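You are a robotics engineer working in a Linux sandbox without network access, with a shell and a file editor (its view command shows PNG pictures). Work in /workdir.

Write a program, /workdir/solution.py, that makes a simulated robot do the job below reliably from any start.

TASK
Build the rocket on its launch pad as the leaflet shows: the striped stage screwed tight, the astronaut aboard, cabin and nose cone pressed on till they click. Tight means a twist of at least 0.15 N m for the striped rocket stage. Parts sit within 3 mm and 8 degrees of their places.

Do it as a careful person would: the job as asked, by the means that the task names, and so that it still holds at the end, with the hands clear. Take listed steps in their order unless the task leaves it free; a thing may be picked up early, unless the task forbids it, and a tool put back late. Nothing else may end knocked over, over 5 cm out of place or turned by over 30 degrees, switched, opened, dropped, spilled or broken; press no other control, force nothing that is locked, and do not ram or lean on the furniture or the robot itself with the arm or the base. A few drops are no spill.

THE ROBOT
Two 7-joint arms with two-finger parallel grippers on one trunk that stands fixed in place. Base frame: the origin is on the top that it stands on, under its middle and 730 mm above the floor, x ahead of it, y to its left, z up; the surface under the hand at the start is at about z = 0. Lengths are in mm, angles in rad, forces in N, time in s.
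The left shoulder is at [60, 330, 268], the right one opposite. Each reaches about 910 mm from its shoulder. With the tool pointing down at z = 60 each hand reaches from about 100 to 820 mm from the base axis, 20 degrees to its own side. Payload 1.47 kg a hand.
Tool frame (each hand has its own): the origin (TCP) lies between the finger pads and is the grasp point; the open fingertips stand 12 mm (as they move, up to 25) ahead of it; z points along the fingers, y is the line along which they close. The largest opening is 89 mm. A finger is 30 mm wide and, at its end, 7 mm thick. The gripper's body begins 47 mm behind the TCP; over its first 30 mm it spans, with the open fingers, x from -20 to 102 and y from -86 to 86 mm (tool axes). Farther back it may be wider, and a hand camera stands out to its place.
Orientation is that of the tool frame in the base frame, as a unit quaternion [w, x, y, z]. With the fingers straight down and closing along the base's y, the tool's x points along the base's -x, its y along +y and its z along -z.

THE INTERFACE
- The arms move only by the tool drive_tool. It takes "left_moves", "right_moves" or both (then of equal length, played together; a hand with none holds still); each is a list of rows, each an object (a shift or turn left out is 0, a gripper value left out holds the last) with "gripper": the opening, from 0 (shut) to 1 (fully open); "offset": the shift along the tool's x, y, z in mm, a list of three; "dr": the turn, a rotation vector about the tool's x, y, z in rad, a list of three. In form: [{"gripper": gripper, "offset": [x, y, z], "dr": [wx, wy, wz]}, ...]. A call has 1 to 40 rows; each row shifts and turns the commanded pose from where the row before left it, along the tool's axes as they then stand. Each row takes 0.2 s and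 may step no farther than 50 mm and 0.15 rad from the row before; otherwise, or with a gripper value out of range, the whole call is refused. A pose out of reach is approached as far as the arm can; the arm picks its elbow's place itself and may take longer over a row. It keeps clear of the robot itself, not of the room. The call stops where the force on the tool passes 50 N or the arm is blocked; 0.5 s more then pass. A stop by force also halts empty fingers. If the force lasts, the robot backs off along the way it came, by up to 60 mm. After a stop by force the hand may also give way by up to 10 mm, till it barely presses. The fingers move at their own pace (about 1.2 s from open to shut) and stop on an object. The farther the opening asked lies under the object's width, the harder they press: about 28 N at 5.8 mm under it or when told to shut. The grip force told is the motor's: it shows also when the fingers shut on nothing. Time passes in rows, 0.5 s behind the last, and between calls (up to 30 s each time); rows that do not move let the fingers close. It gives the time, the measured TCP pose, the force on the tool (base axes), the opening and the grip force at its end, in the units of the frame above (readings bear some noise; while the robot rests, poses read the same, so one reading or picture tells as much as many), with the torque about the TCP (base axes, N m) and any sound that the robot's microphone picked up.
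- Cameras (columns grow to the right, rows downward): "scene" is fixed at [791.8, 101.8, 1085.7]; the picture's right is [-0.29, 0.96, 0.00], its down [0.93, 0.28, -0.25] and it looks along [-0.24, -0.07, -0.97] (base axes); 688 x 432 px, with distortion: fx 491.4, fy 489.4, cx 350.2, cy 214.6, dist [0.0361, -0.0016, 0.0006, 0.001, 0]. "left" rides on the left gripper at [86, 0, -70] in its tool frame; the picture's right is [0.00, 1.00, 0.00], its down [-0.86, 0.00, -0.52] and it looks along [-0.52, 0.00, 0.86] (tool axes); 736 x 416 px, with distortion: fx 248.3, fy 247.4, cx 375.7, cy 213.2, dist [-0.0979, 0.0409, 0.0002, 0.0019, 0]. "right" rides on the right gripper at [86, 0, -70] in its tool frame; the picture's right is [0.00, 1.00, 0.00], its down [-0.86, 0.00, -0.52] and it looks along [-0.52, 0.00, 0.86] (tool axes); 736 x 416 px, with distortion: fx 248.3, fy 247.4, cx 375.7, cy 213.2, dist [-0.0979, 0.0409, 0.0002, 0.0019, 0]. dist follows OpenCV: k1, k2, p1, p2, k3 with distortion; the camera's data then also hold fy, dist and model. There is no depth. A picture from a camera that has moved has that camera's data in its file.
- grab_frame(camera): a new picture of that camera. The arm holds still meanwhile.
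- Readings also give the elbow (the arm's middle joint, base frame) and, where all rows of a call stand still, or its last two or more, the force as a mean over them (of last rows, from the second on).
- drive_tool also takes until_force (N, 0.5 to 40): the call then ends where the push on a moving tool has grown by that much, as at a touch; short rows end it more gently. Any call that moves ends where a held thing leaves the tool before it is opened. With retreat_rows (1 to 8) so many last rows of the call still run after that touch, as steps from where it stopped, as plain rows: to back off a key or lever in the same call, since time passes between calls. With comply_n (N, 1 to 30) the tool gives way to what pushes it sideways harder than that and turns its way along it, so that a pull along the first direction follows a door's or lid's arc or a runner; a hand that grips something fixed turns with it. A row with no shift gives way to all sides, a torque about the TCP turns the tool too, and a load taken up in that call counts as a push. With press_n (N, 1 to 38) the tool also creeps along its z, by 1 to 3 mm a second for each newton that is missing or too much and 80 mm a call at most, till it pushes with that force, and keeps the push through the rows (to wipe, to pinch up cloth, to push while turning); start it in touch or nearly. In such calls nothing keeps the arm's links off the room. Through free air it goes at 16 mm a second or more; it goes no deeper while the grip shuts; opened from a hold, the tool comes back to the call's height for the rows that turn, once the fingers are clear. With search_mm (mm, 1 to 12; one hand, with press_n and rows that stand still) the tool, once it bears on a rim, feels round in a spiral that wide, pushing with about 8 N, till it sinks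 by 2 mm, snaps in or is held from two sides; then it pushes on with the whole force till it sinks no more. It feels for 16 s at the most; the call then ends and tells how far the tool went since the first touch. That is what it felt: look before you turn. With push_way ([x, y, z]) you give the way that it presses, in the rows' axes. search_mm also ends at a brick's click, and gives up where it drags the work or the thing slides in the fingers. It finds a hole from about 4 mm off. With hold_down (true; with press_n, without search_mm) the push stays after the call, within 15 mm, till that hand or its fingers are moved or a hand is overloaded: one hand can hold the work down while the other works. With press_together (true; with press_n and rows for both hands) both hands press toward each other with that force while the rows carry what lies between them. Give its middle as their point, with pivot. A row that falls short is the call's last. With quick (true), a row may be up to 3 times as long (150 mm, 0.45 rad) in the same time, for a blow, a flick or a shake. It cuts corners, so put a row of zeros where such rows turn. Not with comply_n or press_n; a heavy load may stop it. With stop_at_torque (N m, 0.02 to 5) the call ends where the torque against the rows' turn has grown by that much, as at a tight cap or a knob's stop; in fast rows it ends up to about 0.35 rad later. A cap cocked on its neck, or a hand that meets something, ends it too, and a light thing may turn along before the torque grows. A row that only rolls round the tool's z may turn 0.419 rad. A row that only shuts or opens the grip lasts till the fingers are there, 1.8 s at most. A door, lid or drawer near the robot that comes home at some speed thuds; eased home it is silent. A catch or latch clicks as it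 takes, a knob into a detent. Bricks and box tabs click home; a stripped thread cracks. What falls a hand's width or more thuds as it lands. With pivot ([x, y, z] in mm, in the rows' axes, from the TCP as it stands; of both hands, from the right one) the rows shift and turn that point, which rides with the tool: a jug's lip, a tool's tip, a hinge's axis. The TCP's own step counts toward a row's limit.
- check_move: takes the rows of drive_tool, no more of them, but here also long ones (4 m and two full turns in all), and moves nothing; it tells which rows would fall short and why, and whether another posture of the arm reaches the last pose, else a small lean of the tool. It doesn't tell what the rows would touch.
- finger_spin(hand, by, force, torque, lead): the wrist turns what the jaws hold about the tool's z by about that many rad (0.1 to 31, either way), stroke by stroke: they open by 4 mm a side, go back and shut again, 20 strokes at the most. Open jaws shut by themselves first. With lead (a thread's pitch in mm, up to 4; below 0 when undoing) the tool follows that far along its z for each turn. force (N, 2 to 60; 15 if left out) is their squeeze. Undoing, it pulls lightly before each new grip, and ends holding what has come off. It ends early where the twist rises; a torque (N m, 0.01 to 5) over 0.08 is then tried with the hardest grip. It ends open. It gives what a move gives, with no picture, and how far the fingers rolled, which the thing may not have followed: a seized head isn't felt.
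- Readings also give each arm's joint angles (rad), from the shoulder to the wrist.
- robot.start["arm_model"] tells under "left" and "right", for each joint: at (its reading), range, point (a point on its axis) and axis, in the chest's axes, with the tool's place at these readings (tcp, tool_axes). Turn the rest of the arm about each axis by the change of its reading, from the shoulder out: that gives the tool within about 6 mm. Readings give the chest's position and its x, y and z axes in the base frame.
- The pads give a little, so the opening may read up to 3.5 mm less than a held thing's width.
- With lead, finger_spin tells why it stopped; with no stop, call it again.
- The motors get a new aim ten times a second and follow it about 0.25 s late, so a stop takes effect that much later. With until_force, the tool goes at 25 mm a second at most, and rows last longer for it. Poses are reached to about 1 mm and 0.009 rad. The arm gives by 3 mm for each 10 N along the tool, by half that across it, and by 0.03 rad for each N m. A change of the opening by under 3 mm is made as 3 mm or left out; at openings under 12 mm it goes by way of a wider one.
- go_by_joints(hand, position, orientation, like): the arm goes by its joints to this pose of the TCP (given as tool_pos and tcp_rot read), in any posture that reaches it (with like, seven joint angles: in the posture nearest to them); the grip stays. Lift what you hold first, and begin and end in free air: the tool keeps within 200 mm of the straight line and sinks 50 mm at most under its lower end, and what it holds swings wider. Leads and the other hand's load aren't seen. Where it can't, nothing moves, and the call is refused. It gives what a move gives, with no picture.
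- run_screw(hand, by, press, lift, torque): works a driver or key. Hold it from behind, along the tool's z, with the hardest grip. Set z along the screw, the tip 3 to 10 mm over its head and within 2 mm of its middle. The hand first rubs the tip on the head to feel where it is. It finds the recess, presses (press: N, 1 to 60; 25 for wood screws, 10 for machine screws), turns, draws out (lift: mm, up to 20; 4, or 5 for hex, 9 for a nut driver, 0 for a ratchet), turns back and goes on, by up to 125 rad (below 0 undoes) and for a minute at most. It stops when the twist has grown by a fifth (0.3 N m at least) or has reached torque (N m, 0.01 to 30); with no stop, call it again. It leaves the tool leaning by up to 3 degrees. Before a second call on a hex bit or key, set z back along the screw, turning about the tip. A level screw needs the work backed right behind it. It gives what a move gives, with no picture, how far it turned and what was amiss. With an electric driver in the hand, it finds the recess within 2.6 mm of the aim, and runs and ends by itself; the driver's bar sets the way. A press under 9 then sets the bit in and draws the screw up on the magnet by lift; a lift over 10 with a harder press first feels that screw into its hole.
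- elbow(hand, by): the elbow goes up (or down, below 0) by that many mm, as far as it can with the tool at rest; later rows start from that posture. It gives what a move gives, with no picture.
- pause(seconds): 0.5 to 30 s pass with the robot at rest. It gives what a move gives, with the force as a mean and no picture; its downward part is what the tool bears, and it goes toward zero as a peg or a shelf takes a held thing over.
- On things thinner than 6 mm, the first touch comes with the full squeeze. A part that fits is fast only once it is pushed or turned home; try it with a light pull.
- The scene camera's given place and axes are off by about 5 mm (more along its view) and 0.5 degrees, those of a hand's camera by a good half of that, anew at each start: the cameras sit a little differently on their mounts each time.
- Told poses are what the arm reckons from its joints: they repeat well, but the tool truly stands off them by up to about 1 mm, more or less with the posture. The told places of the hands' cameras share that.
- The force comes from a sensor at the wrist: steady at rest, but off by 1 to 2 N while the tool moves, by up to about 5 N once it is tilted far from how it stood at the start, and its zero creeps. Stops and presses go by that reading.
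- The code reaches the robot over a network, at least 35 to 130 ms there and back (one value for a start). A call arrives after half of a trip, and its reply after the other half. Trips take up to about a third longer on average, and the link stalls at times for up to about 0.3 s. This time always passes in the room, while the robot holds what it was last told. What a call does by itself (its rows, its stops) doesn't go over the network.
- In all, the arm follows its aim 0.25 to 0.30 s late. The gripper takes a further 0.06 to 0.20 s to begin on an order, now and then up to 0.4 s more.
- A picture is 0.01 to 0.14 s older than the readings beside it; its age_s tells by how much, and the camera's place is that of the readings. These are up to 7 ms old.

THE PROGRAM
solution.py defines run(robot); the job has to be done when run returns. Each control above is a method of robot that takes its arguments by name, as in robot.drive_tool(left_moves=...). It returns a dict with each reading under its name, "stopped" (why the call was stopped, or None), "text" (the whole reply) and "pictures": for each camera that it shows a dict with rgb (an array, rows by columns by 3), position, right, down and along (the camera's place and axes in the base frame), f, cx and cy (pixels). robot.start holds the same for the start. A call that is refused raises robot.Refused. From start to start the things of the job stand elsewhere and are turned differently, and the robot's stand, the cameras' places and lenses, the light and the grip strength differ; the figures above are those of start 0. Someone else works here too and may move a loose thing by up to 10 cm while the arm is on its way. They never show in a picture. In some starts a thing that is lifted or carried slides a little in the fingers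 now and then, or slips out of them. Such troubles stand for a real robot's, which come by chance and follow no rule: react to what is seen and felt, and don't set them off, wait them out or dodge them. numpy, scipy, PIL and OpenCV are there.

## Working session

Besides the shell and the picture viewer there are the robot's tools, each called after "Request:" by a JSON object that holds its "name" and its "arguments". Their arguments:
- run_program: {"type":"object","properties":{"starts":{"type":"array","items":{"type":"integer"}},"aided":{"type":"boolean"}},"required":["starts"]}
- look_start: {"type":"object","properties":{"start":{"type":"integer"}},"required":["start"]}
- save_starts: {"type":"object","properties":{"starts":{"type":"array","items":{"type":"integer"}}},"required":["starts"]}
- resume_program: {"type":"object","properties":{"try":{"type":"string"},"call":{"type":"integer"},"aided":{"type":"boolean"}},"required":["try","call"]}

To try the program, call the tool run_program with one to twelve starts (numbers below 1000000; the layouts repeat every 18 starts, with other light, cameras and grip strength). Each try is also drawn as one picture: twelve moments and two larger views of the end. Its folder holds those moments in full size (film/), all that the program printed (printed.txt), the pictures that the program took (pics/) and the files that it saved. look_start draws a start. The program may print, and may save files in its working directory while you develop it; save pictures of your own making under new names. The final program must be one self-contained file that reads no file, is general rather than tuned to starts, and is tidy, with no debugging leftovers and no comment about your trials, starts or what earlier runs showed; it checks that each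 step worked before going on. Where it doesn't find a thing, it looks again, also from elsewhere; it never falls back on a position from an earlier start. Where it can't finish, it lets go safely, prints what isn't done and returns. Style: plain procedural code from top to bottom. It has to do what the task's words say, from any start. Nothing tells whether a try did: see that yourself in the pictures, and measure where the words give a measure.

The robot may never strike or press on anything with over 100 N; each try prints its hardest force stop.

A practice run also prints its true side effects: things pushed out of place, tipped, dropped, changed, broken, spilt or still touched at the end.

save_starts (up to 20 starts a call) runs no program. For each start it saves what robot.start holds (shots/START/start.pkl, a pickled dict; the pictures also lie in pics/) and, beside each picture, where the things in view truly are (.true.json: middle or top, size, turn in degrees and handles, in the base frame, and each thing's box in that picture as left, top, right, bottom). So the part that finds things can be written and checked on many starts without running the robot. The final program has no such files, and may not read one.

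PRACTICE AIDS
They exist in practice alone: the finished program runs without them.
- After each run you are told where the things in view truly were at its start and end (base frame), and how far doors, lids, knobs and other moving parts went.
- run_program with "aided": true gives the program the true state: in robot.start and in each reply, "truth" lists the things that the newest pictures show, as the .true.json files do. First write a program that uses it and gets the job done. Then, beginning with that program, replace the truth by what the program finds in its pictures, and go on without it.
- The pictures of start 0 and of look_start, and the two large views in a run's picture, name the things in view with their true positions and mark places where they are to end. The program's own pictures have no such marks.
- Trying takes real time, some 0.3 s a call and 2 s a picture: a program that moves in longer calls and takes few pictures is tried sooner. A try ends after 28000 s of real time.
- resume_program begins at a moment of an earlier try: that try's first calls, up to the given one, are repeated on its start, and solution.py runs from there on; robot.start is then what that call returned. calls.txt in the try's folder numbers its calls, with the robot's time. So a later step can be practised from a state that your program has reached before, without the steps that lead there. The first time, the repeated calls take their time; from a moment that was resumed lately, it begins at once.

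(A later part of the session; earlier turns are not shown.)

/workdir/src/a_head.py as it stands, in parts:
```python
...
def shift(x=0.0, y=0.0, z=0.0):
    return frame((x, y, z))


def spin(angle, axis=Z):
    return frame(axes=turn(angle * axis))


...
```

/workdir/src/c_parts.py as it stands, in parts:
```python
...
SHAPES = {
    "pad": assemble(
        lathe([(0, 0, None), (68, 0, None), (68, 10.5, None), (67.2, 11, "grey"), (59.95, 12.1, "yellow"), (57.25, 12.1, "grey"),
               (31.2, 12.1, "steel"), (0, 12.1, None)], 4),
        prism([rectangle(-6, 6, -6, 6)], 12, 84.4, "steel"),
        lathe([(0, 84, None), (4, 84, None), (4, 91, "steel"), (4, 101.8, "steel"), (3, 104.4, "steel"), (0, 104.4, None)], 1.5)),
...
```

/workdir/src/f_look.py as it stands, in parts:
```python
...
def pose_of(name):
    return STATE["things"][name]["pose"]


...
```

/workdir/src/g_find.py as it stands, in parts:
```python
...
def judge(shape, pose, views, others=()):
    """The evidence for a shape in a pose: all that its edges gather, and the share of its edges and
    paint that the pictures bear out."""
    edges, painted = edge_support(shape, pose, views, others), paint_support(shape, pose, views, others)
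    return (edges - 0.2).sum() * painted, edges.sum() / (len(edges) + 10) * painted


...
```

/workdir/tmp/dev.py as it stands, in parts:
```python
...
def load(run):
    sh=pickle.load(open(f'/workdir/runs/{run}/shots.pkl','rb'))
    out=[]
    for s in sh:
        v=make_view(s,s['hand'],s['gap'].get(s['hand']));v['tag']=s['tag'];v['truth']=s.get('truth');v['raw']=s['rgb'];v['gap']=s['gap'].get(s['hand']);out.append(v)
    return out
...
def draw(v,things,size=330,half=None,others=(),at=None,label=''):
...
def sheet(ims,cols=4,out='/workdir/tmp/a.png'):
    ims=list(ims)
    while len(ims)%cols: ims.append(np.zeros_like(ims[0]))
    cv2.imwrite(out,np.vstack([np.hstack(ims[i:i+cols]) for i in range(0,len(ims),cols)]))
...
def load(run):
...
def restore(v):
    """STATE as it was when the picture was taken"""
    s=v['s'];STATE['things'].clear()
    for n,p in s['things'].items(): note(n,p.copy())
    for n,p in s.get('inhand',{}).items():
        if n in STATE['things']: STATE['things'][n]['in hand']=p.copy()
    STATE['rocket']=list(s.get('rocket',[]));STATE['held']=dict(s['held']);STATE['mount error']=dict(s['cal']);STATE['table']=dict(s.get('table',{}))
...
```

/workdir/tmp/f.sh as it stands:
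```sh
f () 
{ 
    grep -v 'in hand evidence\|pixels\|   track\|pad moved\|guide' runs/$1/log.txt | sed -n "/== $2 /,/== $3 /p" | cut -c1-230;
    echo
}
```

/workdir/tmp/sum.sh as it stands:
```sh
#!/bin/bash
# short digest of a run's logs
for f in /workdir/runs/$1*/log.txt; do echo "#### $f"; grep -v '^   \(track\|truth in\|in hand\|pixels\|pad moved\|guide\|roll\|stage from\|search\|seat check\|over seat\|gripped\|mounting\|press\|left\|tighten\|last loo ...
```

Request:
{"name": "run_program", "arguments": {"starts": [30,31,32,33,34,35,65,37], "aided": true}}

```text
start 30: the program ran to its end; ended at 864 s after 533 calls; force stops 0; side effects: none; picture: runs/025_start30/film.png
truly, at the start (base frame, mm): launch pad middle [450.0, -32.0, 52.0], turned 125.0 degrees; rocket nozzle middle [512.0, -485.0, 20.0], turned 153.0 degrees; slotted tail section middle [639.0, -353.0, 27.0], turned 143.0 degrees; locking ring middle [384.0, -224.0, 17.0], turned 138.0 degrees; rocket fin middle [586.0, 252.0, 43.0], turned 100.0 degrees; rocket fin middle [537.0, 244.0, 43.0], turned 100.0 degrees; rocket fin middle [488.0, 236.0, 43.0], turned 100.0 degrees; rocket fin middle [438.0, 227.0, 43.0], turned 100.0 degrees; astronaut figure middle [655.0, 121.0, 23.0], turned -166.0 degrees; striped rocket stage middle [588.0, -131.0, 29.0], turned -175.0 degrees; rocket cabin middle [656.0, 425.0, 26.0], turned -60.0 degrees; nose cone middle [485.0, 108.0, 20.0], turned -35.0 degrees; fin board middle [512.0, 302.0, 17.0], turned 100.0 degrees; hull board middle [471.0, -350.0, 6.0], turned 85.0 degrees; toy rocket leaflet middle [198.0, -2.0, 133.0], turned 93.0 degrees; green lead plug middle [281.0, 502.0, 7.0], turned 90.0 degrees
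truly, at the end (base frame, mm): launch pad middle [393.0, -76.0, 52.0], turned 126.0 degrees; rocket nozzle middle [393.0, -76.0, 24.0], turned -76.0 degrees; slotted tail section middle [393.0, -76.0, 58.0], turned -143.0 degrees; locking ring middle [393.0, -75.0, 85.0], turned 153.0 degrees; rocket fin middle [372.0, -47.0, 49.0], turned 127.0 degrees; rocket fin middle [421.0, -54.0, 49.0], turned 37.0 degrees; rocket fin middle [365.0, -97.0, 49.0], turned -143.0 degrees; rocket fin middle [415.0, -104.0, 49.0], turned -52.0 degrees; striped rocket stage middle [393.0, -76.0, 118.0], turned -161.0 degrees; rocket cabin middle [393.0, -76.0, 160.0], turned -108.0 degrees; nose cone middle [393.0, -76.0, 208.0], turned 77.0 degrees; hull board middle [472.0, -352.0, 6.0], turned 85.0 degrees; fin board middle [511.0, 301.0, 17.0], turned 99.0 degrees; toy rocket leaflet middle [198.0, -2.0, 133.0], turned 93.0 degrees
TRUTH moved launch pad [450. -32.  52.] [393. -76.  52.] at 80.8 step 
Not done: nothing
real 1364 cpu 127 pictures 116 sim 864.4

start 31: the program ran to its end; ended at 810 s after 504 calls; force stops 0; side effects: none; picture: runs/025_start31/film.png
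truly, at the start (base frame, mm): launch pad middle [446.0, -51.0, 52.0], turned 165.0 degrees; rocket nozzle middle [426.0, -355.0, 24.0], turned -13.0 degrees; slotted tail section middle [366.0, -494.0, 29.0], turned 103.0 degrees; locking ring middle [599.0, -431.0, 17.0], turned 157.0 degrees; rocket fin middle [537.0, 172.0, 43.0], turned 78.0 degrees; rocket fin middle [488.0, 182.0, 43.0], turned 78.0 degrees; rocket fin middle [440.0, 193.0, 43.0], turned 78.0 degrees; rocket fin middle [391.0, 204.0, 43.0], turned 78.0 degrees; astronaut figure middle [526.0, 67.0, 23.0], turned 96.0 degrees; striped rocket stage middle [642.0, -307.0, 34.0], turned -52.0 degrees; rocket cabin middle [652.0, 269.0, 27.0], turned -164.0 degrees; nose cone middle [433.0, 437.0, 20.0], turned 93.0 degrees; hull board middle [477.0, -355.0, 6.0], turned 90.0 degrees; toy rocket leaflet middle [182.0, -45.0, 133.0], turned 93.0 degrees; fin board middle [487.0, 245.0, 17.0], turned 78.0 degrees
truly, at the end (base frame, mm): launch pad middle [445.0, -51.0, 52.0], turned 166.0 degrees; rocket nozzle middle [445.0, -51.0, 24.0], turned 15.0 degrees; slotted tail section middle [445.0, -52.0, 58.0], turned -104.0 degrees; locking ring middle [445.0, -51.0, 85.0], turned -171.0 degrees; rocket fin middle [454.0, -17.0, 49.0], turned 76.0 degrees; rocket fin middle [411.0, -43.0, 49.0], turned 166.0 degrees; rocket fin middle [437.0, -86.0, 49.0], turned -104.0 degrees; rocket fin middle [480.0, -60.0, 49.0], turned -14.0 degrees; striped rocket stage middle [445.0, -51.0, 118.0], turned -33.0 degrees; rocket cabin middle [445.0, -51.0, 160.0], turned 153.0 degrees; nose cone middle [445.0, -51.0, 208.0], turned 41.0 degrees; hull board middle [477.0, -355.0, 6.0], turned 90.0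 degrees; green test lead middle [380.0, 490.0, 3.0]; green lead plug middle [280.0, 452.0, 7.0], turned 90.0 degrees; green lead plug middle [281.0, 528.0, 7.0], turned 90.0 degrees; orange lead plug middle [282.0, 588.0, 7.0], turned 90.0 degrees
TRUTH moved toy rocket leaflet [185. -46. 133.] [193. -50. 133.] at 160.2 step tail
Not done: nothing
real 1294 cpu 110 pictures 99 sim 809.8

start 32: the program ran to its end; ended at 1230 s after 718 calls; force stops 0; side effects: none; picture: runs/025_start32/film.png
truly, at the start (base frame, mm): launch pad middle [385.0, 80.0, 52.0], turned 26.0 degrees; rocket nozzle middle [353.0, -248.0, 20.0], turned -108.0 degrees; slotted tail section middle [90.0, -117.0, 34.0], turned -136.0 degrees; locking ring middle [183.0, -262.0, 17.0], turned -169.0 degrees; rocket fin middle [639.0, 156.0, 43.0], turned 46.0 degrees; rocket fin middle [603.0, 191.0, 43.0], turned 46.0 degrees; rocket fin middle [567.0, 225.0, 43.0], turned 46.0 degrees; rocket fin middle [531.0, 259.0, 43.0], turned 46.0 degrees; astronaut figure middle [776.0, 121.0, 23.0], turned -135.0 degrees; striped rocket stage middle [262.0, -96.0, 41.0], turned 85.0 degrees; rocket cabin middle [671.0, 56.0, 26.0], turned -66.0 degrees; nose cone middle [736.0, 444.0, 20.0], turned -82.0 degrees; toy rocket leaflet middle [228.0, 256.0, 133.0], turned 41.0 degrees; hull board middle [222.0, -164.0, 6.0], turned 41.0 degrees; fin board middle [635.0, 245.0, 17.0], turned 46.0 degrees
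truly, at the end (base frame, mm): launch pad middle [385.0, 80.0, 52.0], turned 26.0 degrees; rocket nozzle middle [386.0, 79.0, 24.0], turned -4.0 degrees; slotted tail section middle [385.0, 80.0, 58.0], turned -154.0 degrees; locking ring middle [385.0, 80.0, 85.0], turned -176.0 degrees; rocket fin middle [418.0, 95.0, 49.0], turned 26.0 degrees; rocket fin middle [353.0, 64.0, 49.0], turned -154.0 degrees; rocket fin middle [401.0, 47.0, 49.0], turned -64.0 degrees; astronaut figure middle [386.0, 80.0, 175.0], turned -119.0 degrees; striped rocket stage middle [385.0, 80.0, 118.0], turned 81.0 degrees; rocket cabin middle [385.0, 80.0, 160.0], turned -18.0 degrees; nose cone middle [385.0, 80.0, 208.0], turned 1.0 degrees; toy rocket leaflet middle [243.0, 239.0, 133.0], turned 44.0 degrees; fin board middle [635.0, 245.0, 17.0], turned 46.0 degrees; hull board middle [222.0, -164.0, 6.0], turned 41.0 degrees
TRUTH moved toy rocket leaflet [228. 256. 133.] [237. 247. 133.] at 19.8 step 
not reached right [  93. -117.  158.] [ 0.36 -1.19  0.7   2.9   0.84  1.55 -2.3 ]
TRUTH slid tail [ 0.  -0.1  0.5] dtilt -179.6
TRUTH slid tail [-0.9 -0.8  0.2] dtilt 146.5
put_on tail: the tail did not come to stand
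TRUTH slid cabin [-0.3 -2.7  3.2] dtilt -0.2
TRUTH moved toy rocket leaflet [237. 247. 133.] [243. 239. 133.] at 1057.2 step astronaut
Not done: nothing
real 1849 cpu 225 pictures 130 sim 1229.8

start 33: the program ran to its end; ended at 847 s after 526 calls; force stops 0; side effects: none; picture: runs/025_start33/film.png
truly, at the start (base frame, mm): launch pad middle [436.0, 56.0, 52.0], turned -148.0 degrees; rocket nozzle middle [356.0, -307.0, 24.0], turned -95.0 degrees; slotted tail section middle [434.0, -221.0, 34.0], turned 48.0 degrees; locking ring middle [468.0, -370.0, 14.0], turned 161.0 degrees; rocket fin middle [554.0, 330.0, 43.0], turned 87.0 degrees; rocket fin middle [504.0, 332.0, 43.0], turned 87.0 degrees; rocket fin middle [454.0, 335.0, 43.0], turned 87.0 degrees; rocket fin middle [404.0, 337.0, 43.0], turned 87.0 degrees; astronaut figure middle [638.0, 118.0, 23.0], turned -33.0 degrees; striped rocket stage middle [576.0, -56.0, 24.0], turned -18.0 degrees; rocket cabin middle [605.0, 522.0, 28.0], turned -101.0 degrees; nose cone middle [465.0, 545.0, 23.0], turned 0.0 degrees; toy rocket leaflet middle [190.0, 42.0, 133.0], turned 89.0 degrees; fin board middle [492.0, 394.0, 17.0], turned 87.0 degrees; hull board middle [480.0, -240.0, 6.0], turned 89.0 degrees
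truly, at the end (base frame, mm): launch pad middle [436.0, 56.0, 52.0], turned -148.0 degrees; rocket nozzle middle [436.0, 56.0, 24.0], turned -55.0 degrees; slotted tail section middle [436.0, 56.0, 58.0], turned 33.0 degrees; locking ring middle [436.0, 57.0, 85.0], turned -60.0 degrees; rocket fin middle [417.0, 87.0, 49.0], turned 123.0 degrees; rocket fin middle [466.0, 75.0, 49.0], turned 33.0 degrees; rocket fin middle [406.0, 37.0, 49.0], turned -147.0 degrees; rocket fin middle [455.0, 26.0, 49.0], turned -57.0 degrees; striped rocket stage middle [436.0, 56.0, 118.0], turned -153.0 degrees; rocket cabin middle [436.0, 56.0, 160.0], turned 147.0 degrees; nose cone middle [436.0, 56.0, 208.0], turned -157.0 degrees; toy rocket leaflet middle [207.0, 55.0, 133.0], turned 82.0 degrees; hull board middle [480.0, -240.0, 6.0], turned 89.0 degrees; fin board middle [492.0, 394.0, 17.0], turned 87.0 degrees
TRUTH moved nose cone [465. 545.  23.] [461. 547.  22.] at 192.7 step fin 1
TRUTH moved toy rocket leaflet [190.  42. 133.] [207.  55. 133.] at 662.0 step cabin
Not done: nothing
real 1331 cpu 120 pictures 104 sim 847.1

start 34: the program ran to its end; ended at 844 s after 523 calls; force stops 0; side effects: none; picture: runs/025_start34/film.png
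truly, at the start (base frame, mm): launch pad middle [455.0, 6.0, 52.0], turned 93.0 degrees; rocket nozzle middle [543.0, -163.0, 24.0], turned 14.0 degrees; slotted tail section middle [458.0, -335.0, 34.0], turned 123.0 degrees; locking ring middle [632.0, 1.0, 5.0], turned -168.0 degrees; rocket fin middle [551.0, 275.0, 43.0], turned 84.0 degrees; rocket fin middle [501.0, 280.0, 43.0], turned 84.0 degrees; rocket fin middle [451.0, 285.0, 43.0], turned 84.0 degrees; rocket fin middle [401.0, 290.0, 43.0], turned 84.0 degrees; astronaut figure middle [586.0, 118.0, 23.0], turned 166.0 degrees; striped rocket stage middle [467.0, -85.0, 29.0], turned -179.0 degrees; rocket cabin middle [392.0, 150.0, 20.0], turned -92.0 degrees; nose cone middle [335.0, 526.0, 20.0], turned -178.0 degrees; fin board middle [492.0, 342.0, 17.0], turned 84.0 degrees; toy rocket leaflet middle [180.0, -2.0, 133.0], turned 93.0 degrees; hull board middle [505.0, -247.0, 6.0], turned 85.0 degrees
truly, at the end (base frame, mm): launch pad middle [455.0, 6.0, 52.0], turned 94.0 degrees; rocket nozzle middle [456.0, 5.0, 24.0], turned 39.0 degrees; slotted tail section middle [455.0, 6.0, 58.0], turned -176.0 degrees; locking ring middle [456.0, 6.0, 85.0], turned -168.0 degrees; rocket fin middle [453.0, 41.0, 49.0], turned 94.0 degrees; rocket fin middle [420.0, 3.0, 49.0], turned -176.0 degrees; rocket fin middle [491.0, 8.0, 49.0], turned 4.0 degrees; rocket fin middle [458.0, -30.0, 49.0], turned -86.0 degrees; striped rocket stage middle [455.0, 6.0, 118.0], turned -108.0 degrees; rocket cabin middle [455.0, 6.0, 160.0], turned -96.0 degrees; nose cone middle [455.0, 6.0, 208.0], turned 150.0 degrees; toy rocket leaflet middle [180.0, -3.0, 133.0], turned 93.0 degrees; fin board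 middle [491.0, 343.0, 17.0], turned 84.0 degrees; hull board middle [505.0, -247.0, 6.0], turned 85.0 degrees
TRUTH moved striped rocket stage [467. -85.  29.] [467. -85.  64.] at 119.8 step pad
TRUTH moved striped rocket stage [467. -85.  64.] [ 424. -173.   70.] at 125.5 step pad
TRUTH moved striped rocket stage [ 424. -173.   70.] [ 429. -178.   41.] at 138.1 step nozzle
Not done: nothing
real 1363 cpu 131 pictures 104 sim 843.6

start 35: the program ran to its end; ended at 835 s after 526 calls; force stops 0; side effects: none; picture: runs/025_start35/film.png
truly, at the start (base frame, mm): launch pad middle [484.0, 42.0, 52.0], turned -81.0 degrees; rocket nozzle middle [431.0, -78.0, 12.0], turned 90.0 degrees; slotted tail section middle [405.0, -275.0, 34.0], turned -39.0 degrees; locking ring middle [643.0, -294.0, 17.0], turned -136.0 degrees; rocket fin middle [550.0, 279.0, 43.0], turned 90.0 degrees; rocket fin middle [500.0, 279.0, 43.0], turned 90.0 degrees; rocket fin middle [450.0, 279.0, 43.0], turned 90.0 degrees; rocket fin middle [400.0, 279.0, 43.0], turned 90.0 degrees; astronaut figure middle [670.0, 347.0, 23.0], turned -38.0 degrees; striped rocket stage middle [514.0, -459.0, 29.0], turned -39.0 degrees; rocket cabin middle [504.0, 475.0, 27.0], turned 179.0 degrees; nose cone middle [398.0, 185.0, 20.0], turned -174.0 degrees; fin board middle [485.0, 340.0, 17.0], turned 90.0 degrees; toy rocket leaflet middle [184.0, 26.0, 133.0], turned 83.0 degrees; hull board middle [510.0, -301.0, 6.0], turned 70.0 degrees
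truly, at the end (base frame, mm): launch pad middle [484.0, 42.0, 52.0], turned -81.0 degrees; rocket nozzle middle [483.0, 42.0, 24.0], turned 91.0 degrees; slotted tail section middle [484.0, 42.0, 58.0], turned 9.0 degrees; locking ring middle [484.0, 43.0, 85.0], turned -113.0 degrees; rocket fin middle [479.0, 78.0, 49.0], turned 99.0 degrees; rocket fin middle [449.0, 37.0, 49.0], turned -171.0 degrees; rocket fin middle [520.0, 48.0, 49.0], turned 9.0 degrees; rocket fin middle [490.0, 7.0, 49.0], turned -81.0 degrees; striped rocket stage middle [484.0, 42.0, 118.0], turned 10.0 degrees; rocket cabin middle [484.0, 42.0, 160.0], turned 61.0 degrees; nose cone middle [484.0, 42.0, 208.0], turned 54.0 degrees; toy rocket leaflet middle [185.0, 12.0, 133.0], turned 83.0 degrees; fin board middle [485.0, 340.0, 17.0], turned 90.0 degrees; hull board middle [510.0, -301.0, 6.0], turned 70.0 degrees
put_on cabin: the cabin is no longer where it was
put_on cabin: the cabin is no longer where it was
TRUTH moved toy rocket leaflet [184.  26. 133.] [190.  27. 133.] at 642.0 step cabin
TRUTH moved toy rocket leaflet [190.  27. 133.] [181.  31. 133.] at 752.7 step nose
TRUTH moved toy rocket leaflet [180.  31. 133.] [185.  12. 133.] at 798.7 step nose
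Not done: nothing
real 1278 cpu 113 pictures 105 sim 835.2

start 65: the program ran to its end; ended at 911 s after 560 calls; force stops 0; side effects: none; picture: runs/025_start65/film.png
truly, at the start (base frame, mm): launch pad middle [462.0, -52.0, 52.0], turned 132.0 degrees; rocket nozzle middle [647.0, -424.0, 19.0], turned -77.0 degrees; slotted tail section middle [508.0, -307.0, 34.0], turned 173.0 degrees; locking ring middle [523.0, -466.0, 17.0], turned -25.0 degrees; rocket fin middle [560.0, 187.0, 43.0], turned 88.0 degrees; rocket fin middle [510.0, 189.0, 43.0], turned 88.0 degrees; rocket fin middle [460.0, 190.0, 43.0], turned 88.0 degrees; rocket fin middle [410.0, 191.0, 43.0], turned 88.0 degrees; astronaut figure middle [194.0, 226.0, 23.0], turned -58.0 degrees; striped rocket stage middle [375.0, -197.0, 29.0], turned 129.0 degrees; rocket cabin middle [440.0, 344.0, 32.0], turned -52.0 degrees; nose cone middle [593.0, 107.0, 25.0], turned 22.0 degrees; toy rocket leaflet middle [192.0, -35.0, 133.0], turned 93.0 degrees; hull board middle [488.0, -381.0, 6.0], turned 97.0 degrees; fin board middle [497.0, 250.0, 17.0], turned 88.0 degrees
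truly, at the end (base frame, mm): launch pad middle [462.0, -53.0, 52.0], turned 132.0 degrees; rocket nozzle middle [462.0, -53.0, 24.0], turned 0.0 degrees; slotted tail section middle [462.0, -53.0, 58.0], turned -139.0 degrees; locking ring middle [462.0, -52.0, 85.0], turned 31.0 degrees; rocket fin middle [438.0, -26.0, 49.0], turned 131.0 degrees; rocket fin middle [489.0, -30.0, 49.0], turned 41.0 degrees; rocket fin middle [435.0, -76.0, 49.0], turned -139.0 degrees; rocket fin middle [485.0, -80.0, 49.0], turned -49.0 degrees; striped rocket stage middle [462.0, -53.0, 118.0], turned 135.0 degrees; rocket cabin middle [462.0, -53.0, 160.0], turned -120.0 degrees; nose cone middle [462.0, -53.0, 208.0], turned 28.0 degrees; hull board middle [488.0, -381.0, 6.0], turned 97.0 degrees; green test lead middle [381.0, 490.0, 3.0]; green lead plug middle [281.0, 452.0, 7.0], turned 90.0 degrees; toy rocket leaflet middle [193.0, -36.0, 133.0], turned 93.0 degrees; green lead plug middle [281.0, 528.0, 7.0], turned 90.0 degrees
TRUTH slid stage [ 1.2 -0.4  6.5] dtilt 0.0
Not done: nothing
real 1442 cpu 143 pictures 109 sim 911.1

start 37: the program ran to its end; ended at 830 s after 538 calls; force stops 0; side effects: none; picture: runs/025_start37/film.png
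truly, at the start (base frame, mm): launch pad middle [413.0, -106.0, 52.0], turned 90.0 degrees; rocket nozzle middle [576.0, -184.0, 12.0], turned -126.0 degrees; slotted tail section middle [418.0, -293.0, 34.0], turned 110.0 degrees; locking ring middle [392.0, -397.0, 17.0], turned -137.0 degrees; rocket fin middle [532.0, 169.0, 43.0], turned 84.0 degrees; rocket fin middle [482.0, 175.0, 43.0], turned 84.0 degrees; rocket fin middle [433.0, 180.0, 43.0], turned 84.0 degrees; rocket fin middle [383.0, 186.0, 43.0], turned 84.0 degrees; astronaut figure middle [418.0, 54.0, 23.0], turned -31.0 degrees; striped rocket stage middle [652.0, -162.0, 29.0], turned 15.0 degrees; rocket cabin middle [588.0, 253.0, 32.0], turned 165.0 degrees; nose cone middle [509.0, 89.0, 20.0], turned 131.0 degrees; fin board middle [474.0, 237.0, 17.0], turned 84.0 degrees; toy rocket leaflet middle [169.0, -41.0, 133.0], turned 94.0 degrees; hull board middle [481.0, -398.0, 6.0], turned 87.0 degrees
truly, at the end (base frame, mm): launch pad middle [412.0, -107.0, 52.0], turned 90.0 degrees; rocket nozzle middle [413.0, -107.0, 24.0], turned -117.0 degrees; slotted tail section middle [412.0, -107.0, 58.0], turned 180.0 degrees; locking ring middle [412.0, -107.0, 85.0], turned -109.0 degrees; rocket fin middle [413.0, -72.0, 49.0], turned 90.0 degrees; rocket fin middle [377.0, -107.0, 49.0], turned 180.0 degrees; rocket fin middle [448.0, -108.0, 49.0], turned 0.0 degrees; rocket fin middle [412.0, -143.0, 49.0], turned -90.0 degrees; striped rocket stage middle [412.0, -107.0, 118.0], turned 6.0 degrees; rocket cabin middle [412.0, -107.0, 160.0], turned 117.0 degrees; nose cone middle [412.0, -107.0, 208.0], turned -9.0 degrees; green test lead middle [381.0, 490.0, 3.0]; green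 lead plug middle [281.0, 452.0, 7.0], turned 90.0 degrees; green lead plug middle [281.0, 528.0, 7.0], turned 90.0 degrees; hull board middle [481.0, -398.0, 6.0], turned 87.0 degrees; orange lead plug middle [282.0, 588.0, 7.0], turned 90.0 degrees
put_on tail: the tail is no longer where it was
Not done: nothing
real 1329 cpu 129 pictures 104 sim 829.8
```

```bash
cd /workdir && cp solution.py old/sol_025.py; bash tmp/sum.sh 025 260; for r in runs/025*; do echo $r; tail -3 $r/printed.txt | cut -c1-200; done
```

```text
#### /workdir/runs/025_start30/log.txt
TRUTH moved launch pad [450. -32.  52.] [393. -76.  52.] at 80.8 step 
   leaflet at [196.1  -2.1 130.6] tilt 0 | truth off [-1.9 -0.1 -2.4] tilt 0 dyaw 0.4
   pad at [392.6 -75.6  52.5] tilt 0 | truth off [-0.4  0.4  0.5] tilt 0 dyaw -0.2 {'left': [1.0, 0.5, 6.4, 0.0, 0.6, 2.6], 'right': [-1.7, -2.5, -2.9, 2.3, -2.7, -0.7], 'scene': [2.5, -1.3, 4.0, -1.4, 3.4, -1.8]}
[0 t144 c83][1 t145 c84][2 t185 c109][3 t234 c137][4 t275 c165][5 t314 c192][6 t358 c221][7 t399 c248][8 t443 c275][9 t476 c301][10 t636 c395][11 t676 c422]
   . 695.3 drive_tool right  [391.9, -74.8, 179.9] F [0.0, 0.5, 20.6] gap 0.0 heard: snap
[12 t699 c437][13 t744 c464]
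   turning cost left 12.049028934836869
   set down lean 12.0 tool 68.0 [423.26 327.72  75.87][14 t831 c514]
   . 851.6 drive_tool right  [393.3, -78.0, 265.4] F [-1.3, -0.7, 30.1] gap 0.0 heard: snap
Not done: nothing
real 1364 cpu 127 pictures 116 sim 864.4
#### /workdir/runs/025_start31/log.txt
   leaflet at [183.3 -46.6 130.3] tilt 0 | truth off [-1.7 -0.6 -2.7] tilt 0 dyaw 0.7
   pad at [445.5 -51.7  53. ] tilt 0 | truth off [-0.5 -0.7  1. ] tilt 0 dyaw 1.1 {'left': [1.4, 1.4, -0.9, 0.3, 7.9, -0.4], 'right': [-2.6, 0.4, -2.1, 1.7, 0.3, -2.5], 'scene': [1.0, -0.1, -2.8, 0.5, 4.4, -1.3]}
[0 t88 c46][1 t89 c47][2 t131 c72]
TRUTH moved toy rocket leaflet [185. -46. 133.] [193. -50. 133.] at 160.2 step tail
[3 t175 c100][4 t213 c128][5 t256 c157][6 t301 c186][7 t340 c213][8 t385 c240][9 t421 c265][10 t588 c367][11 t627 c393]
   . 645.3 drive_tool right  [444.3, -52.1, 180.2] F [0.1, 0.8, 17.8] gap 0.0 heard: snap
[12 t651 c408][13 t695 c436]
   turning cost left 10.744710982098852
   set down lean 12.0 tool 45.0 [411.16 306.6   75.52][14 t783 c488]
   . 800.8 drive_tool right  [445.9, -54.5, 265.8] F [0.1, -0.3, 18.1] gap 0.0 heard: snap
Not done: nothing
real 1294 cpu 110 pictures 99 sim 809.8
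#### /workdir/runs/025_start32/log.txt
TRUTH moved toy rocket leaflet [228. 256. 133.] [237. 247. 133.] at 19.8 step 
   leaflet at [234.8 248.3 130.2] tilt 0 | truth off [-2.2  1.3 -2.8] tilt 0 dyaw 0.3
   pad at [384.6  79.6  52.4] tilt 0 | truth off [-0.4 -0.4  0.4] tilt 0 dyaw 0.4 {'left': [1.9, 1.0, -0.1, 0.6, -3.4, 2.2], 'right': [-1.4, 2.2, -2.3, 0.8, 8.6, -0.3], 'scene': [1.3, -0.9, 5.8, -5.8, 0.5, 5.4]}
[0 t96 c46][1 t98 c47][2 t135 c72]
not reached right [  93. -117.  158.] [ 0.36 -1.19  0.7   2.9   0.84  1.55 -2.3 ]
   turning cost right 27.972227313191205
TRUTH slid tail [ 0.  -0.1  0.5] dtilt -179.6
   set down lean 90.0 tool 36.0 [ 314.38 -179.29   61.27]
   turning cost right 7.515617322014119
TRUTH slid tail [-0.9 -0.8  0.2] dtilt 146.5
   set down lean 16.0 tool 40.0 [ 313.01 -177.95   64.64]
   turning cost right 27.625777881655647
   set down lean 90.0 tool 36.0 [ 314.33 -179.28   60.98]
   turning cost right 7.527999442944295
   set down lean 16.0 tool 41.0 [ 312.3  -177.71   65.1 ]
put_on tail: the tail did not come to stand
[3 t443 c242][4 t486 c270][5 t532 c300][6 t600 c343][7 t644 c369][8 t697 c394][9 t735 c421][10 t908 c526]
   turning cost left 10.575115987289347
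TRUTH slid cabin [-0.3 -2.7  3.2] dtilt -0.2
   set down lean 1.0 tool 35.0 [ 328.85 -184.29   58.02][11 t998 c581]
   . 1016.6 drive_tool left  [384.7, 79.3, 180.2] F [1.7, -0.8, 18.4] gap 0.0 heard: snap
[12 t1022 c597]
   turning cost left 62.69992395907181
   . 1044.4 go_by_joints left  [740.8, 131.1, 106.0] F [0.2, -0.2, -0.4] gap 32.5 the left upper arm leant on something, up to 6 N
   . 1046.4 drive_tool left  [748.6, 128.5, 70.7] F [0.1, -0.2, -0.2] gap 32.5 the left upper arm leant on something, up to 5 N
   . 1048.7 drive_tool left {'until_force': 6} [764.3, 123.3, 44.7] F [0.3, -0.2, -0.1] gap 32.5 the left upper arm leant on something, up to 9 N
   . 1051.4 drive_tool left  [763.7, 123.1, 79.4] F [-0.1, -0.2, -0.5] gap 17.7 the left upper arm leant on something, up to 5 N
TRUTH moved toy rocket leaflet [237. 247. 133.] [243. 239. 133.] at 1057.2 step astronaut
   set down lean 0.0 tool 34.0 [ 276.79 -123.9    61.03][13 t1106 c648]
   turning cost left 26.27712023591851
   set down lean 25.0 tool 44.0 [ 252.95 -136.7    80.11][14 t1202 c702]
   . 1221.6 drive_tool left  [382.4, 76.8, 265.7] F [-0.8, -0.2, 24.0] gap 0.0 heard: snap
Not done: nothing
real 1849 cpu 225 pictures 130 sim 1229.8
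#### /workdir/runs/025_start33/log.txt
   leaflet at [187.3  40.  130.3] tilt 0 | truth off [-2.7 -2.  -2.7] tilt 0 dyaw 0.6
   pad at [436.   55.7  53. ] tilt 0 | truth off [-0.  -0.3  1. ] tilt 0 dyaw 0.8 {'left': [3.7, 0.2, 2.2, 3.0, 0.2, -2.8], 'right': [2.0, 1.4, 3.4, 5.2, -1.3, -1.3], 'scene': [1.4, 0.3, -0.8, -0.9, 4.0, 0.3]}
[0 t84 c45][1 t85 c46][2 t123 c71][3 t171 c101]
TRUTH moved nose cone [465. 545.  23.] [461. 547.  22.] at 192.7 step fin 1
[4 t210 c128][5 t249 c155][6 t295 c184][7 t338 c211][8 t378 c237]
   turning cost right 7.832765943992886
   set down lean 1.0 tool 57.0 [ 570.75 -241.37   65.64][9 t455 c287][10 t628 c391]
   . 648.4 go_by_joints left  [605.8, 547.7, 185.4] F [0.6, 0.1, -0.5] gap 63.6 the left upper arm leant on something, up to 5 N
TRUTH moved toy rocket leaflet [190.  42. 133.] [207.  55. 133.] at 662.0 step cabin
[11 t672 c418]
   . 689.4 drive_tool left  [434.2, 56.5, 180.2] F [-0.1, 1.3, 24.7] gap 0.0 heard: snap
[12 t695 c435][13 t735 c461]
   turning cost left 11.97881503344772
   set down lean 12.0 tool 23.0 [407.57 446.51  76.97][14 t822 c511]
   . 835.7 drive_tool left  [433.0, 54.0, 266.0] F [-0.4, -0.1, 17.7] gap 0.0 heard: snap
Not done: nothing
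real 1331 cpu 120 pictures 104 sim 847.1
#### /workdir/runs/025_start34/log.txt
   leaflet at [177.5  -4.  130.4] tilt 0 | truth off [-2.5 -2.  -2.6] tilt 0 dyaw 0.4
   pad at [455.5   6.3  52.8] tilt 0 | truth off [0.5 0.3 0.8] tilt 0 dyaw 0.5 {'left': [-0.0, -1.9, 4.1, 7.3, 2.5, -1.1], 'right': [3.1, -2.2, -8.6, 5.0, 8.6, 3.4], 'scene': [2.8, -0.2, -1.5, 2.7, 2.0, -3.5]}
[0 t93 c46]
   turning cost right 6.942003663601383
TRUTH moved striped rocket stage [467. -85.  29.] [467. -85.  64.] at 119.8 step pad
TRUTH moved striped rocket stage [467. -85.  64.] [ 424. -173.   70.] at 125.5 step pad
   set down lean 13.0 tool 44.0 [ 425.75 -173.48   70.86][1 t132 c69]
TRUTH moved striped rocket stage [ 424. -173.   70.] [ 429. -178.   41.] at 138.1 step nozzle
[2 t172 c94][3 t218 c122][4 t256 c150][5 t296 c176][6 t336 c204][7 t381 c231]
   . 402.6 drive_tool left {'until_force': 6} [631.0, 1.6, 24.9] F [0.1, 0.1, 0.1] gap 68.0 the left upper arm leant on something, up to 5 N
   . 404.6 drive_tool left  [630.9, 1.6, 25.0] F [0.2, 0.0, 0.3] gap 52.1 the left upper arm leant on something, up to 4 N
   . 405.8 drive_tool left  [631.0, 1.6, 59.9] F [0.3, -0.1, -0.3] gap 52.1 the left upper arm leant on something, up to 5 N
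[8 t422 c258][9 t461 c285][10 t631 c388][11 t672 c416]
   . 688.9 drive_tool left  [454.6, 6.4, 180.4] F [1.0, 0.9, 24.5] gap 0.0 heard: snap
[12 t694 c434][13 t733 c460]
   turning cost left 11.818648971869635
   set down lean 12.0 tool 35.0 [410.06 398.61  76.74][14 t819 c508]
   . 831.5 drive_tool left  [451.7, 3.7, 266.0] F [-0.8, 1.1, 18.3] gap 0.0 heard: snap
Not done: nothing
real 1363 cpu 131 pictures 104 sim 843.6
#### /workdir/runs/025_start35/log.txt
   leaflet at [183.   26.3 130.7] tilt 0 | truth off [-1.   0.3 -2.3] tilt 0 dyaw -0.3
   pad at [484.4  41.7  52.8] tilt 0 | truth off [ 0.4 -0.3  0.8] tilt 0 dyaw 0.5 {'left': [-1.9, -1.1, 0.8, 6.3, -3.9, 1.1], 'right': [-1.8, 0.7, -0.3, 0.7, 2.3, -2.0], 'scene': [-2.0, 2.3, 7.3, -2.9, -1.0, -0.1]}
[0 t81 c46][1 t82 c47][2 t119 c72][3 t164 c100][4 t204 c129][5 t244 c156][6 t281 c183][7 t324 c209][8 t369 c236][9 t404 c262][10 t571 c360]
put_on cabin: the cabin is no longer where it was
put_on cabin: the cabin is no longer where it was
TRUTH moved toy rocket leaflet [184.  26. 133.] [190.  27. 133.] at 642.0 step cabin
[11 t652 c413]
   . 671.7 drive_tool left  [483.8, 42.7, 180.5] F [0.1, -0.2, 26.0] gap 0.0 heard: snap
[12 t677 c430][13 t720 c459]
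   turning cost left 17.904486054982435
   . 752.7 drive_tool left  [378.6, 183.2, 73.9] F [-0.6, 0.8, 0.9] gap 70.8 the left wrist leant on something, up to 11 N
TRUTH moved toy rocket leaflet [190.  27. 133.] [181.  31. 133.] at 752.7 step nose
   . 753.8 drive_tool left  [389.9, 184.8, 62.8] F [-0.7, 0.4, 1.4] gap 70.8 the left wrist leant on something, up to 6 N
   . 765.3 go_by_joints left  [404.8, 394.6, 140.0] F [0.6, 1.5, 0.9] gap 54.8 the left upper arm leant on something, up to 4 N
   set down lean 25.0 tool 45.0 [403.94 373.21  79.32]
TRUTH moved toy rocket leaflet [180.  31. 133.] [185.  12. 133.] at 798.7 step nose
[14 t810 c511]
   . 823.5 drive_tool left  [480.6, 39.7, 266.0] F [-0.4, 2.0, 19.5] gap 0.0 heard: snap
Not done: nothing
real 1278 cpu 113 pictures 105 sim 835.2
#### /workdir/runs/025_start37/log.txt
   leaflet at [180.3 -46.1 130.6] tilt 0 | truth off [-0.7 -0.1 -2.4] tilt 0 dyaw -0.1
   pad at [ 412.7 -107.1   52.9] tilt 0 | truth off [-0.3 -1.1  0.9] tilt 0 dyaw 0.2 {'left': [-2.4, 3.9, 6.7, 2.1, 4.8, -3.7], 'right': [1.7, 4.1, -6.7, -2.0, 1.2, -0.4], 'scene': [-0.3, -0.4, 4.7, 6.0, -2.1, 0.7]}
[0 t82 c46][1 t84 c47][2 t121 c72]
put_on tail: the tail is no longer where it was
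[3 t191 c116][4 t231 c143][5 t271 c170][6 t320 c205][7 t363 c231][8 t405 c259][9 t440 c285][10 t597 c387][11 t639 c417]
   . 659.3 drive_tool right  [411.5, -108.2, 180.9] F [2.2, 1.2, 28.8] gap 0.0 heard: snap
[12 t665 c437][13 t712 c468]
   turning cost left 13.481854430425301
   set down lean 12.0 tool 44.0 [390.23 289.12  76.94][14 t802 c521]
   . 821.4 drive_tool right  [412.4, -110.4, 266.5] F [-0.4, -0.7, 23.2] gap 0.0 heard: snap
Not done: nothing
real 1329 cpu 129 pictures 104 sim 829.8
#### /workdir/runs/025_start65/log.txt
   leaflet at [191.2 -36.6 131. ] tilt 0 | truth off [-1.8 -0.6 -2. ] tilt 0 dyaw 0.5
   pad at [461.3 -52.5  52.7] tilt 0 | truth off [-0.7 -0.5  0.7] tilt 0 dyaw -0.8 {'left': [0.6, 0.1, 1.0, 0.2, 1.4, 0.7], 'right': [-0.5, 1.4, -1.9, 1.7, 3.8, -0.2], 'scene': [-3.5, 1.3, 6.1, -2.6, 5.8, -0.4]}
[0 t95 c46][1 t96 c47]
   turning cost right 8.61702141966043
   set down lean 19.0 tool 7.0 [ 401.67 -330.8    55.93][2 t169 c94][3 t219 c122][4 t260 c150][5 t299 c178][6 t345 c207][7 t388 c235][8 t431 c262]
TRUTH slid stage [ 1.2 -0.4  6.5] dtilt 0.0
[9 t465 c288][10 t629 c387][11 t674 c419]
   . 693.3 drive_tool right  [460.6, -53.0, 180.6] F [1.0, 1.2, 17.7] gap 0.0 heard: snap
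[12 t698 c435]
   turning cost left 5.323718831987646
   set down lean 1.0 tool 11.0 [413.19 307.62  59.21][13 t805 c496]
   turning cost left 8.694321201604115
   set down lean 12.0 tool 38.0 [410.44 299.87  77.19][14 t885 c545]
   . 902.7 drive_tool right  [463.0, -55.1, 265.9] F [-0.8, -0.1, 17.6] gap 0.0 heard: snap
Not done: nothing
real 1442 cpu 143 pictures 109 sim 911.1
runs/025_start30
Not done: nothing
real 1364 cpu 127 pictures 116 sim 864.4

runs/025_start31
Not done: nothing
real 1294 cpu 110 pictures 99 sim 809.8

runs/025_start32
Not done: nothing
real 1849 cpu 225 pictures 130 sim 1229.8

runs/025_start33
Not done: nothing
real 1331 cpu 120 pictures 104 sim 847.1

runs/025_start34
Not done: nothing
real 1363 cpu 131 pictures 104 sim 843.6

runs/025_start35
Not done: nothing
real 1278 cpu 113 pictures 105 sim 835.2

runs/025_start37
Not done: nothing
real 1329 cpu 129 pictures 104 sim 829.8

runs/025_start65
Not done: nothing
real 1442 cpu 143 pictures 109 sim 911.1
```

```bash
cd /workdir && source tmp/f.sh; f 025_start32 2 3 | head -24; f 025_start35 10 11 | head -30; f 025_start37 2 3 | head -14; grep -h 'last look' runs/025*/log.txt | awk '{print $4}' | sort -n | head -20 | tr '\n' ' '; python - <<'EOF'
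exec(open('/workdir/tmp/dev.py').read())
for r,w in (('025_start32','tail'),('025_start35','cabin'),('025_start37','tail')):
    sh=load(r);print(r,[(i,v['camera'][0],v['tag']) for i,v in enumerate(sh) if v['tag'].endswith(w)][:16])
EOF
```

```text
== 2 put_on tail time 135.1 call 72 real 230 shots 25
not reached right [  93. -117.  158.] [ 0.36 -1.19  0.7   2.9   0.84  1.55 -2.3 ]
   search stage 2 130 none
   search tail 2 130 0.53 at [  90.4 -117.4   34.5] tilt 180 | truth off [ 0.4 -0.4  0.5] tilt 0 dyaw 0.2
   seat check [350.8   45.67  20.73] deg [-106.01 -145.31   -0.  ]
   mounting cost right inf
   turning cost right 27.972227313191205
   last look, share 0.49 [ 0.04 -0.1   0.02] deg [-0.14 -0.15 -0.1 ]
   gripped tail 48.1 27.3
TRUTH slid tail [ 0.  -0.1  0.5] dtilt -179.6
   in hand [-0.36 -0.    0.  ] deg [ 0.    0.01 -0.37]
   truth in hand tail [ 0.4 -0.6  0.1] dtilt -1.2
   in hand [ 0.02 -0.04  0.02] deg [ 0.01 -0.02  0.19]
   set down lean 90.0 tool 36.0 [ 314.38 -179.29   61.27]
   search stage 2 130 0.66 at [262.  -96.9  41.1] tilt 0 | truth off [ 0.  -0.9  0.1] tilt 0 dyaw -0.0
   search tail 2 130 0.59 at [ 313.7 -181.2   36.8] tilt 90 | truth off [-0.3 -0.2  0.8] tilt 90 dyaw 0.3
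   seat check [ 222.93 -172.06    0.66] deg [ -5.73 -91.64  34.83]
   mounting cost right inf
   turning cost right 7.515617322014119
   last look, share 0.47 [0.32 0.04 0.01] deg [-0.02 -0.15  0.02]
   gripped tail 48.1 27.2
   truth in hand tail [-0.8 -0.   0.8] dtilt -0.2
   in hand [-0.66 -0.11 -0.41] deg [ 0.17 -2.33  0.49]
TRUTH slid tail [-0.9 -0.8  0.2] dtilt 146.5
== 10 put_on cabin time 571.4 call 360 real 935 shots 74
   search cabin 2 130 0.28 at [501.  476.1  23.9] tilt 23 | truth off [-3.   1.1 -3.1] tilt 23 dyaw 0.0
   seat check [  84.43  417.96 -135.87] deg [-23.16   3.48  -5.11]
   mounting cost left 1.2701200633387233
   last look, share 0.09 [ 0.09 -0.04  0.03] deg [-0.02 -0.26 -0.  ]
put_on cabin: the cabin is no longer where it was
   search cabin 2 130 0.30 at [500.1 476.   21.6] tilt 23 | truth off [-3.9  1.  -5.4] tilt 23 dyaw 0.0
   seat check [  82.96  418.38 -138.35] deg [-22.11   6.39   0.68]
   mounting cost left 1.5514466310320545
   last look, share 0.06 [-0.01  0.   -0.02] deg [ 0.   0.1 -0. ]
put_on cabin: the cabin is no longer where it was
   search cabin 2 130 0.39 at [502.9 474.6  27.6] tilt 23 | truth off [-1.1 -0.4  0.6] tilt 23 dyaw -0.0
   seat check [-239.17 -351.46 -132.2 ] deg [ 19.34 -12.55   5.66]
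   mounting cost left 1.1844106097800402
   last look, share 0.45 [-0.52  0.59  0.63] deg [0.2  0.45 0.  ]
   gripped cabin 48.0 27.5
   truth in hand cabin [ 0.5  0.3 -0.2] dtilt -0.1
   in hand [-0.5   0.03 -0.09] deg [0.19 0.08 0.13]
TRUTH moved toy rocket leaflet [184.  26. 133.] [190.  27. 133.] at 642.0 step cabin
   truth in hand cabin [ 0.  -0.2  1.2] dtilt 1.0
   in hand [-0.09  0.06 -0.01] deg [0.19 0.19 0.88]
   left 3.1 [-0.33  0.28] [ 0.1  -0.3   0.4   0.05  0.    0.  ]
   over seat [0.52 0.56] [1.05 1.29]
   seat check [0.   0.   1.29] deg [-0.  0.  0.]
== 11 press_home cabin time 652.3 call 413 real 1025 shots 86

== 2 put_on tail time 121.2 call 72 real 204 shots 25
   search stage 2 130 none
   search tail 2 130 0.49 at [ 418.6 -293.6   35.4] tilt 0 | truth off [ 0.6 -0.6  1.4] tilt 0 dyaw -0.4
   seat check [   5.58 -186.28  -23.58] deg [ 0.03 -0.02 19.45]
   mounting cost right 0.41761928871340687
   last look, share 0.02 [ 0.   -0.03  0.  ] deg [ 0.   -0.    0.05]
put_on tail: the tail is no longer where it was
   search stage 2 130 none
   search tail 2 130 0.48 at [ 451.8 -372.8   35.5] tilt 180 | truth off [-0.2 -0.8  1.5] tilt 0 dyaw 0.2
   search stage 2 130 none
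   search tail 2 130 0.57 at [ 452.2 -372.9   35.7] tilt 0 | truth off [ 0.2 -0.9  1.7] tilt 0 dyaw -0.1
   seat check [  38.95 -265.66  -23.34] deg [ 0.03 -0.02 27.82]
   mounting cost right 0.12898325159580626
   last look, share 0.51 [-0.12 -0.03 -0.02] deg [-0.01  0.   -0.04]
0.02 0.06 0.09 0.20 0.23 0.26 0.28 0.34 0.36 0.36 0.40 0.41 0.42 0.43 0.44 0.44 0.45 0.45 0.45 0.45 025_start32 [(25, 'r', 'locate:tail'), (26, 'r', 'locate:tail'), (27, 'r', 'pick_up:tail'), (28, 'r', 'look_in_hand:tail'), (29, 'r', 'look_in_hand:tail'), (30, 'r', 'locate:tail'), (31, 'r', 'locate:tail'), (32, 'r', 'pick_up:tail'), (33, 'r', 'look_in_hand:tail'), (34, 'r', 'look_in_hand:tail'), (35, 'r', 'locate:tail'), (36, 'r', 'locate:tail'), (37, 'r', 'pick_up:tail'), (38, 'r', 'look_in_hand:tail'), (39, 'r', 'look_in_hand:tail'), (40, 'r', 'locate:tail')]
025_start35 [(74, 'l', 'locate:cabin'), (75, 'l', 'locate:cabin'), (76, 'l', 'pick_up:cabin'), (77, 'l', 'locate:cabin'), (78, 'l', 'locate:cabin'), (79, 'l', 'pick_up:cabin'), (80, 'l', 'locate:cabin'), (81, 'l', 'locate:cabin'), (82, 'l', 'pick_up:cabin'), (83, 'l', 'look_in_hand:cabin'), (84, 'l', 'look_in_hand:cabin'), (85, 'l', 'put_on:cabin'), (86, 'l', 'come_over:cabin')]
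025_start37 [(25, 'r', 'locate:tail'), (26, 'r', 'locate:tail'), (27, 'r', 'pick_up:tail'), (28, 'r', 'locate:tail'), (29, 'r', 'locate:tail'), (30, 'r', 'locate:tail'), (31, 'r', 'locate:tail'), (32, 'r', 'pick_up:tail'), (33, 'r', 'look_in_hand:tail'), (34, 'r', 'look_in_hand:tail'), (35, 'r', 'put_on:tail')]
```

```bash
cd /workdir && cat > tmp/t50.py <<'EOF'
exec(open('/workdir/tmp/dev.py').read())
ims=[]
sh=load('025_start35')
restore(sh[76]);bad=pose_of('cabin');restore(sh[83]);good=sh[82]['s']['things']['cabin']
for P in (bad,good):
    for i in (74,75,76,80): ims.append(draw(sh[i],[(SHAPES['cabin'],P)],size=360,label=str(i)))
    print(judge(SHAPES['cabin'],P,sh[74:76]))
sh=load('025_start32');restore(sh[27]);P=pose_of('tail');Q=P@shift(z=44)@spin(np.pi,X)
for T in (P,Q):
    print(judge(SHAPES['tail'],T,sh[25:27]))
    for i in (25,26): ims.append(draw(sh[i],[(SHAPES['tail'],T)],size=360,label=str(i)))
sheet(ims,4)
EOF
python tmp/t50.py
```

```text
(np.float64(79.55285216361739), np.float64(0.2791177168145361))
(np.float64(138.1461524660123), np.float64(0.3592634855663968))
(np.float64(186.14569786138546), np.float64(0.5340728787220854))
(np.float64(317.01900041628505), np.float64(0.6293616823454132))
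```

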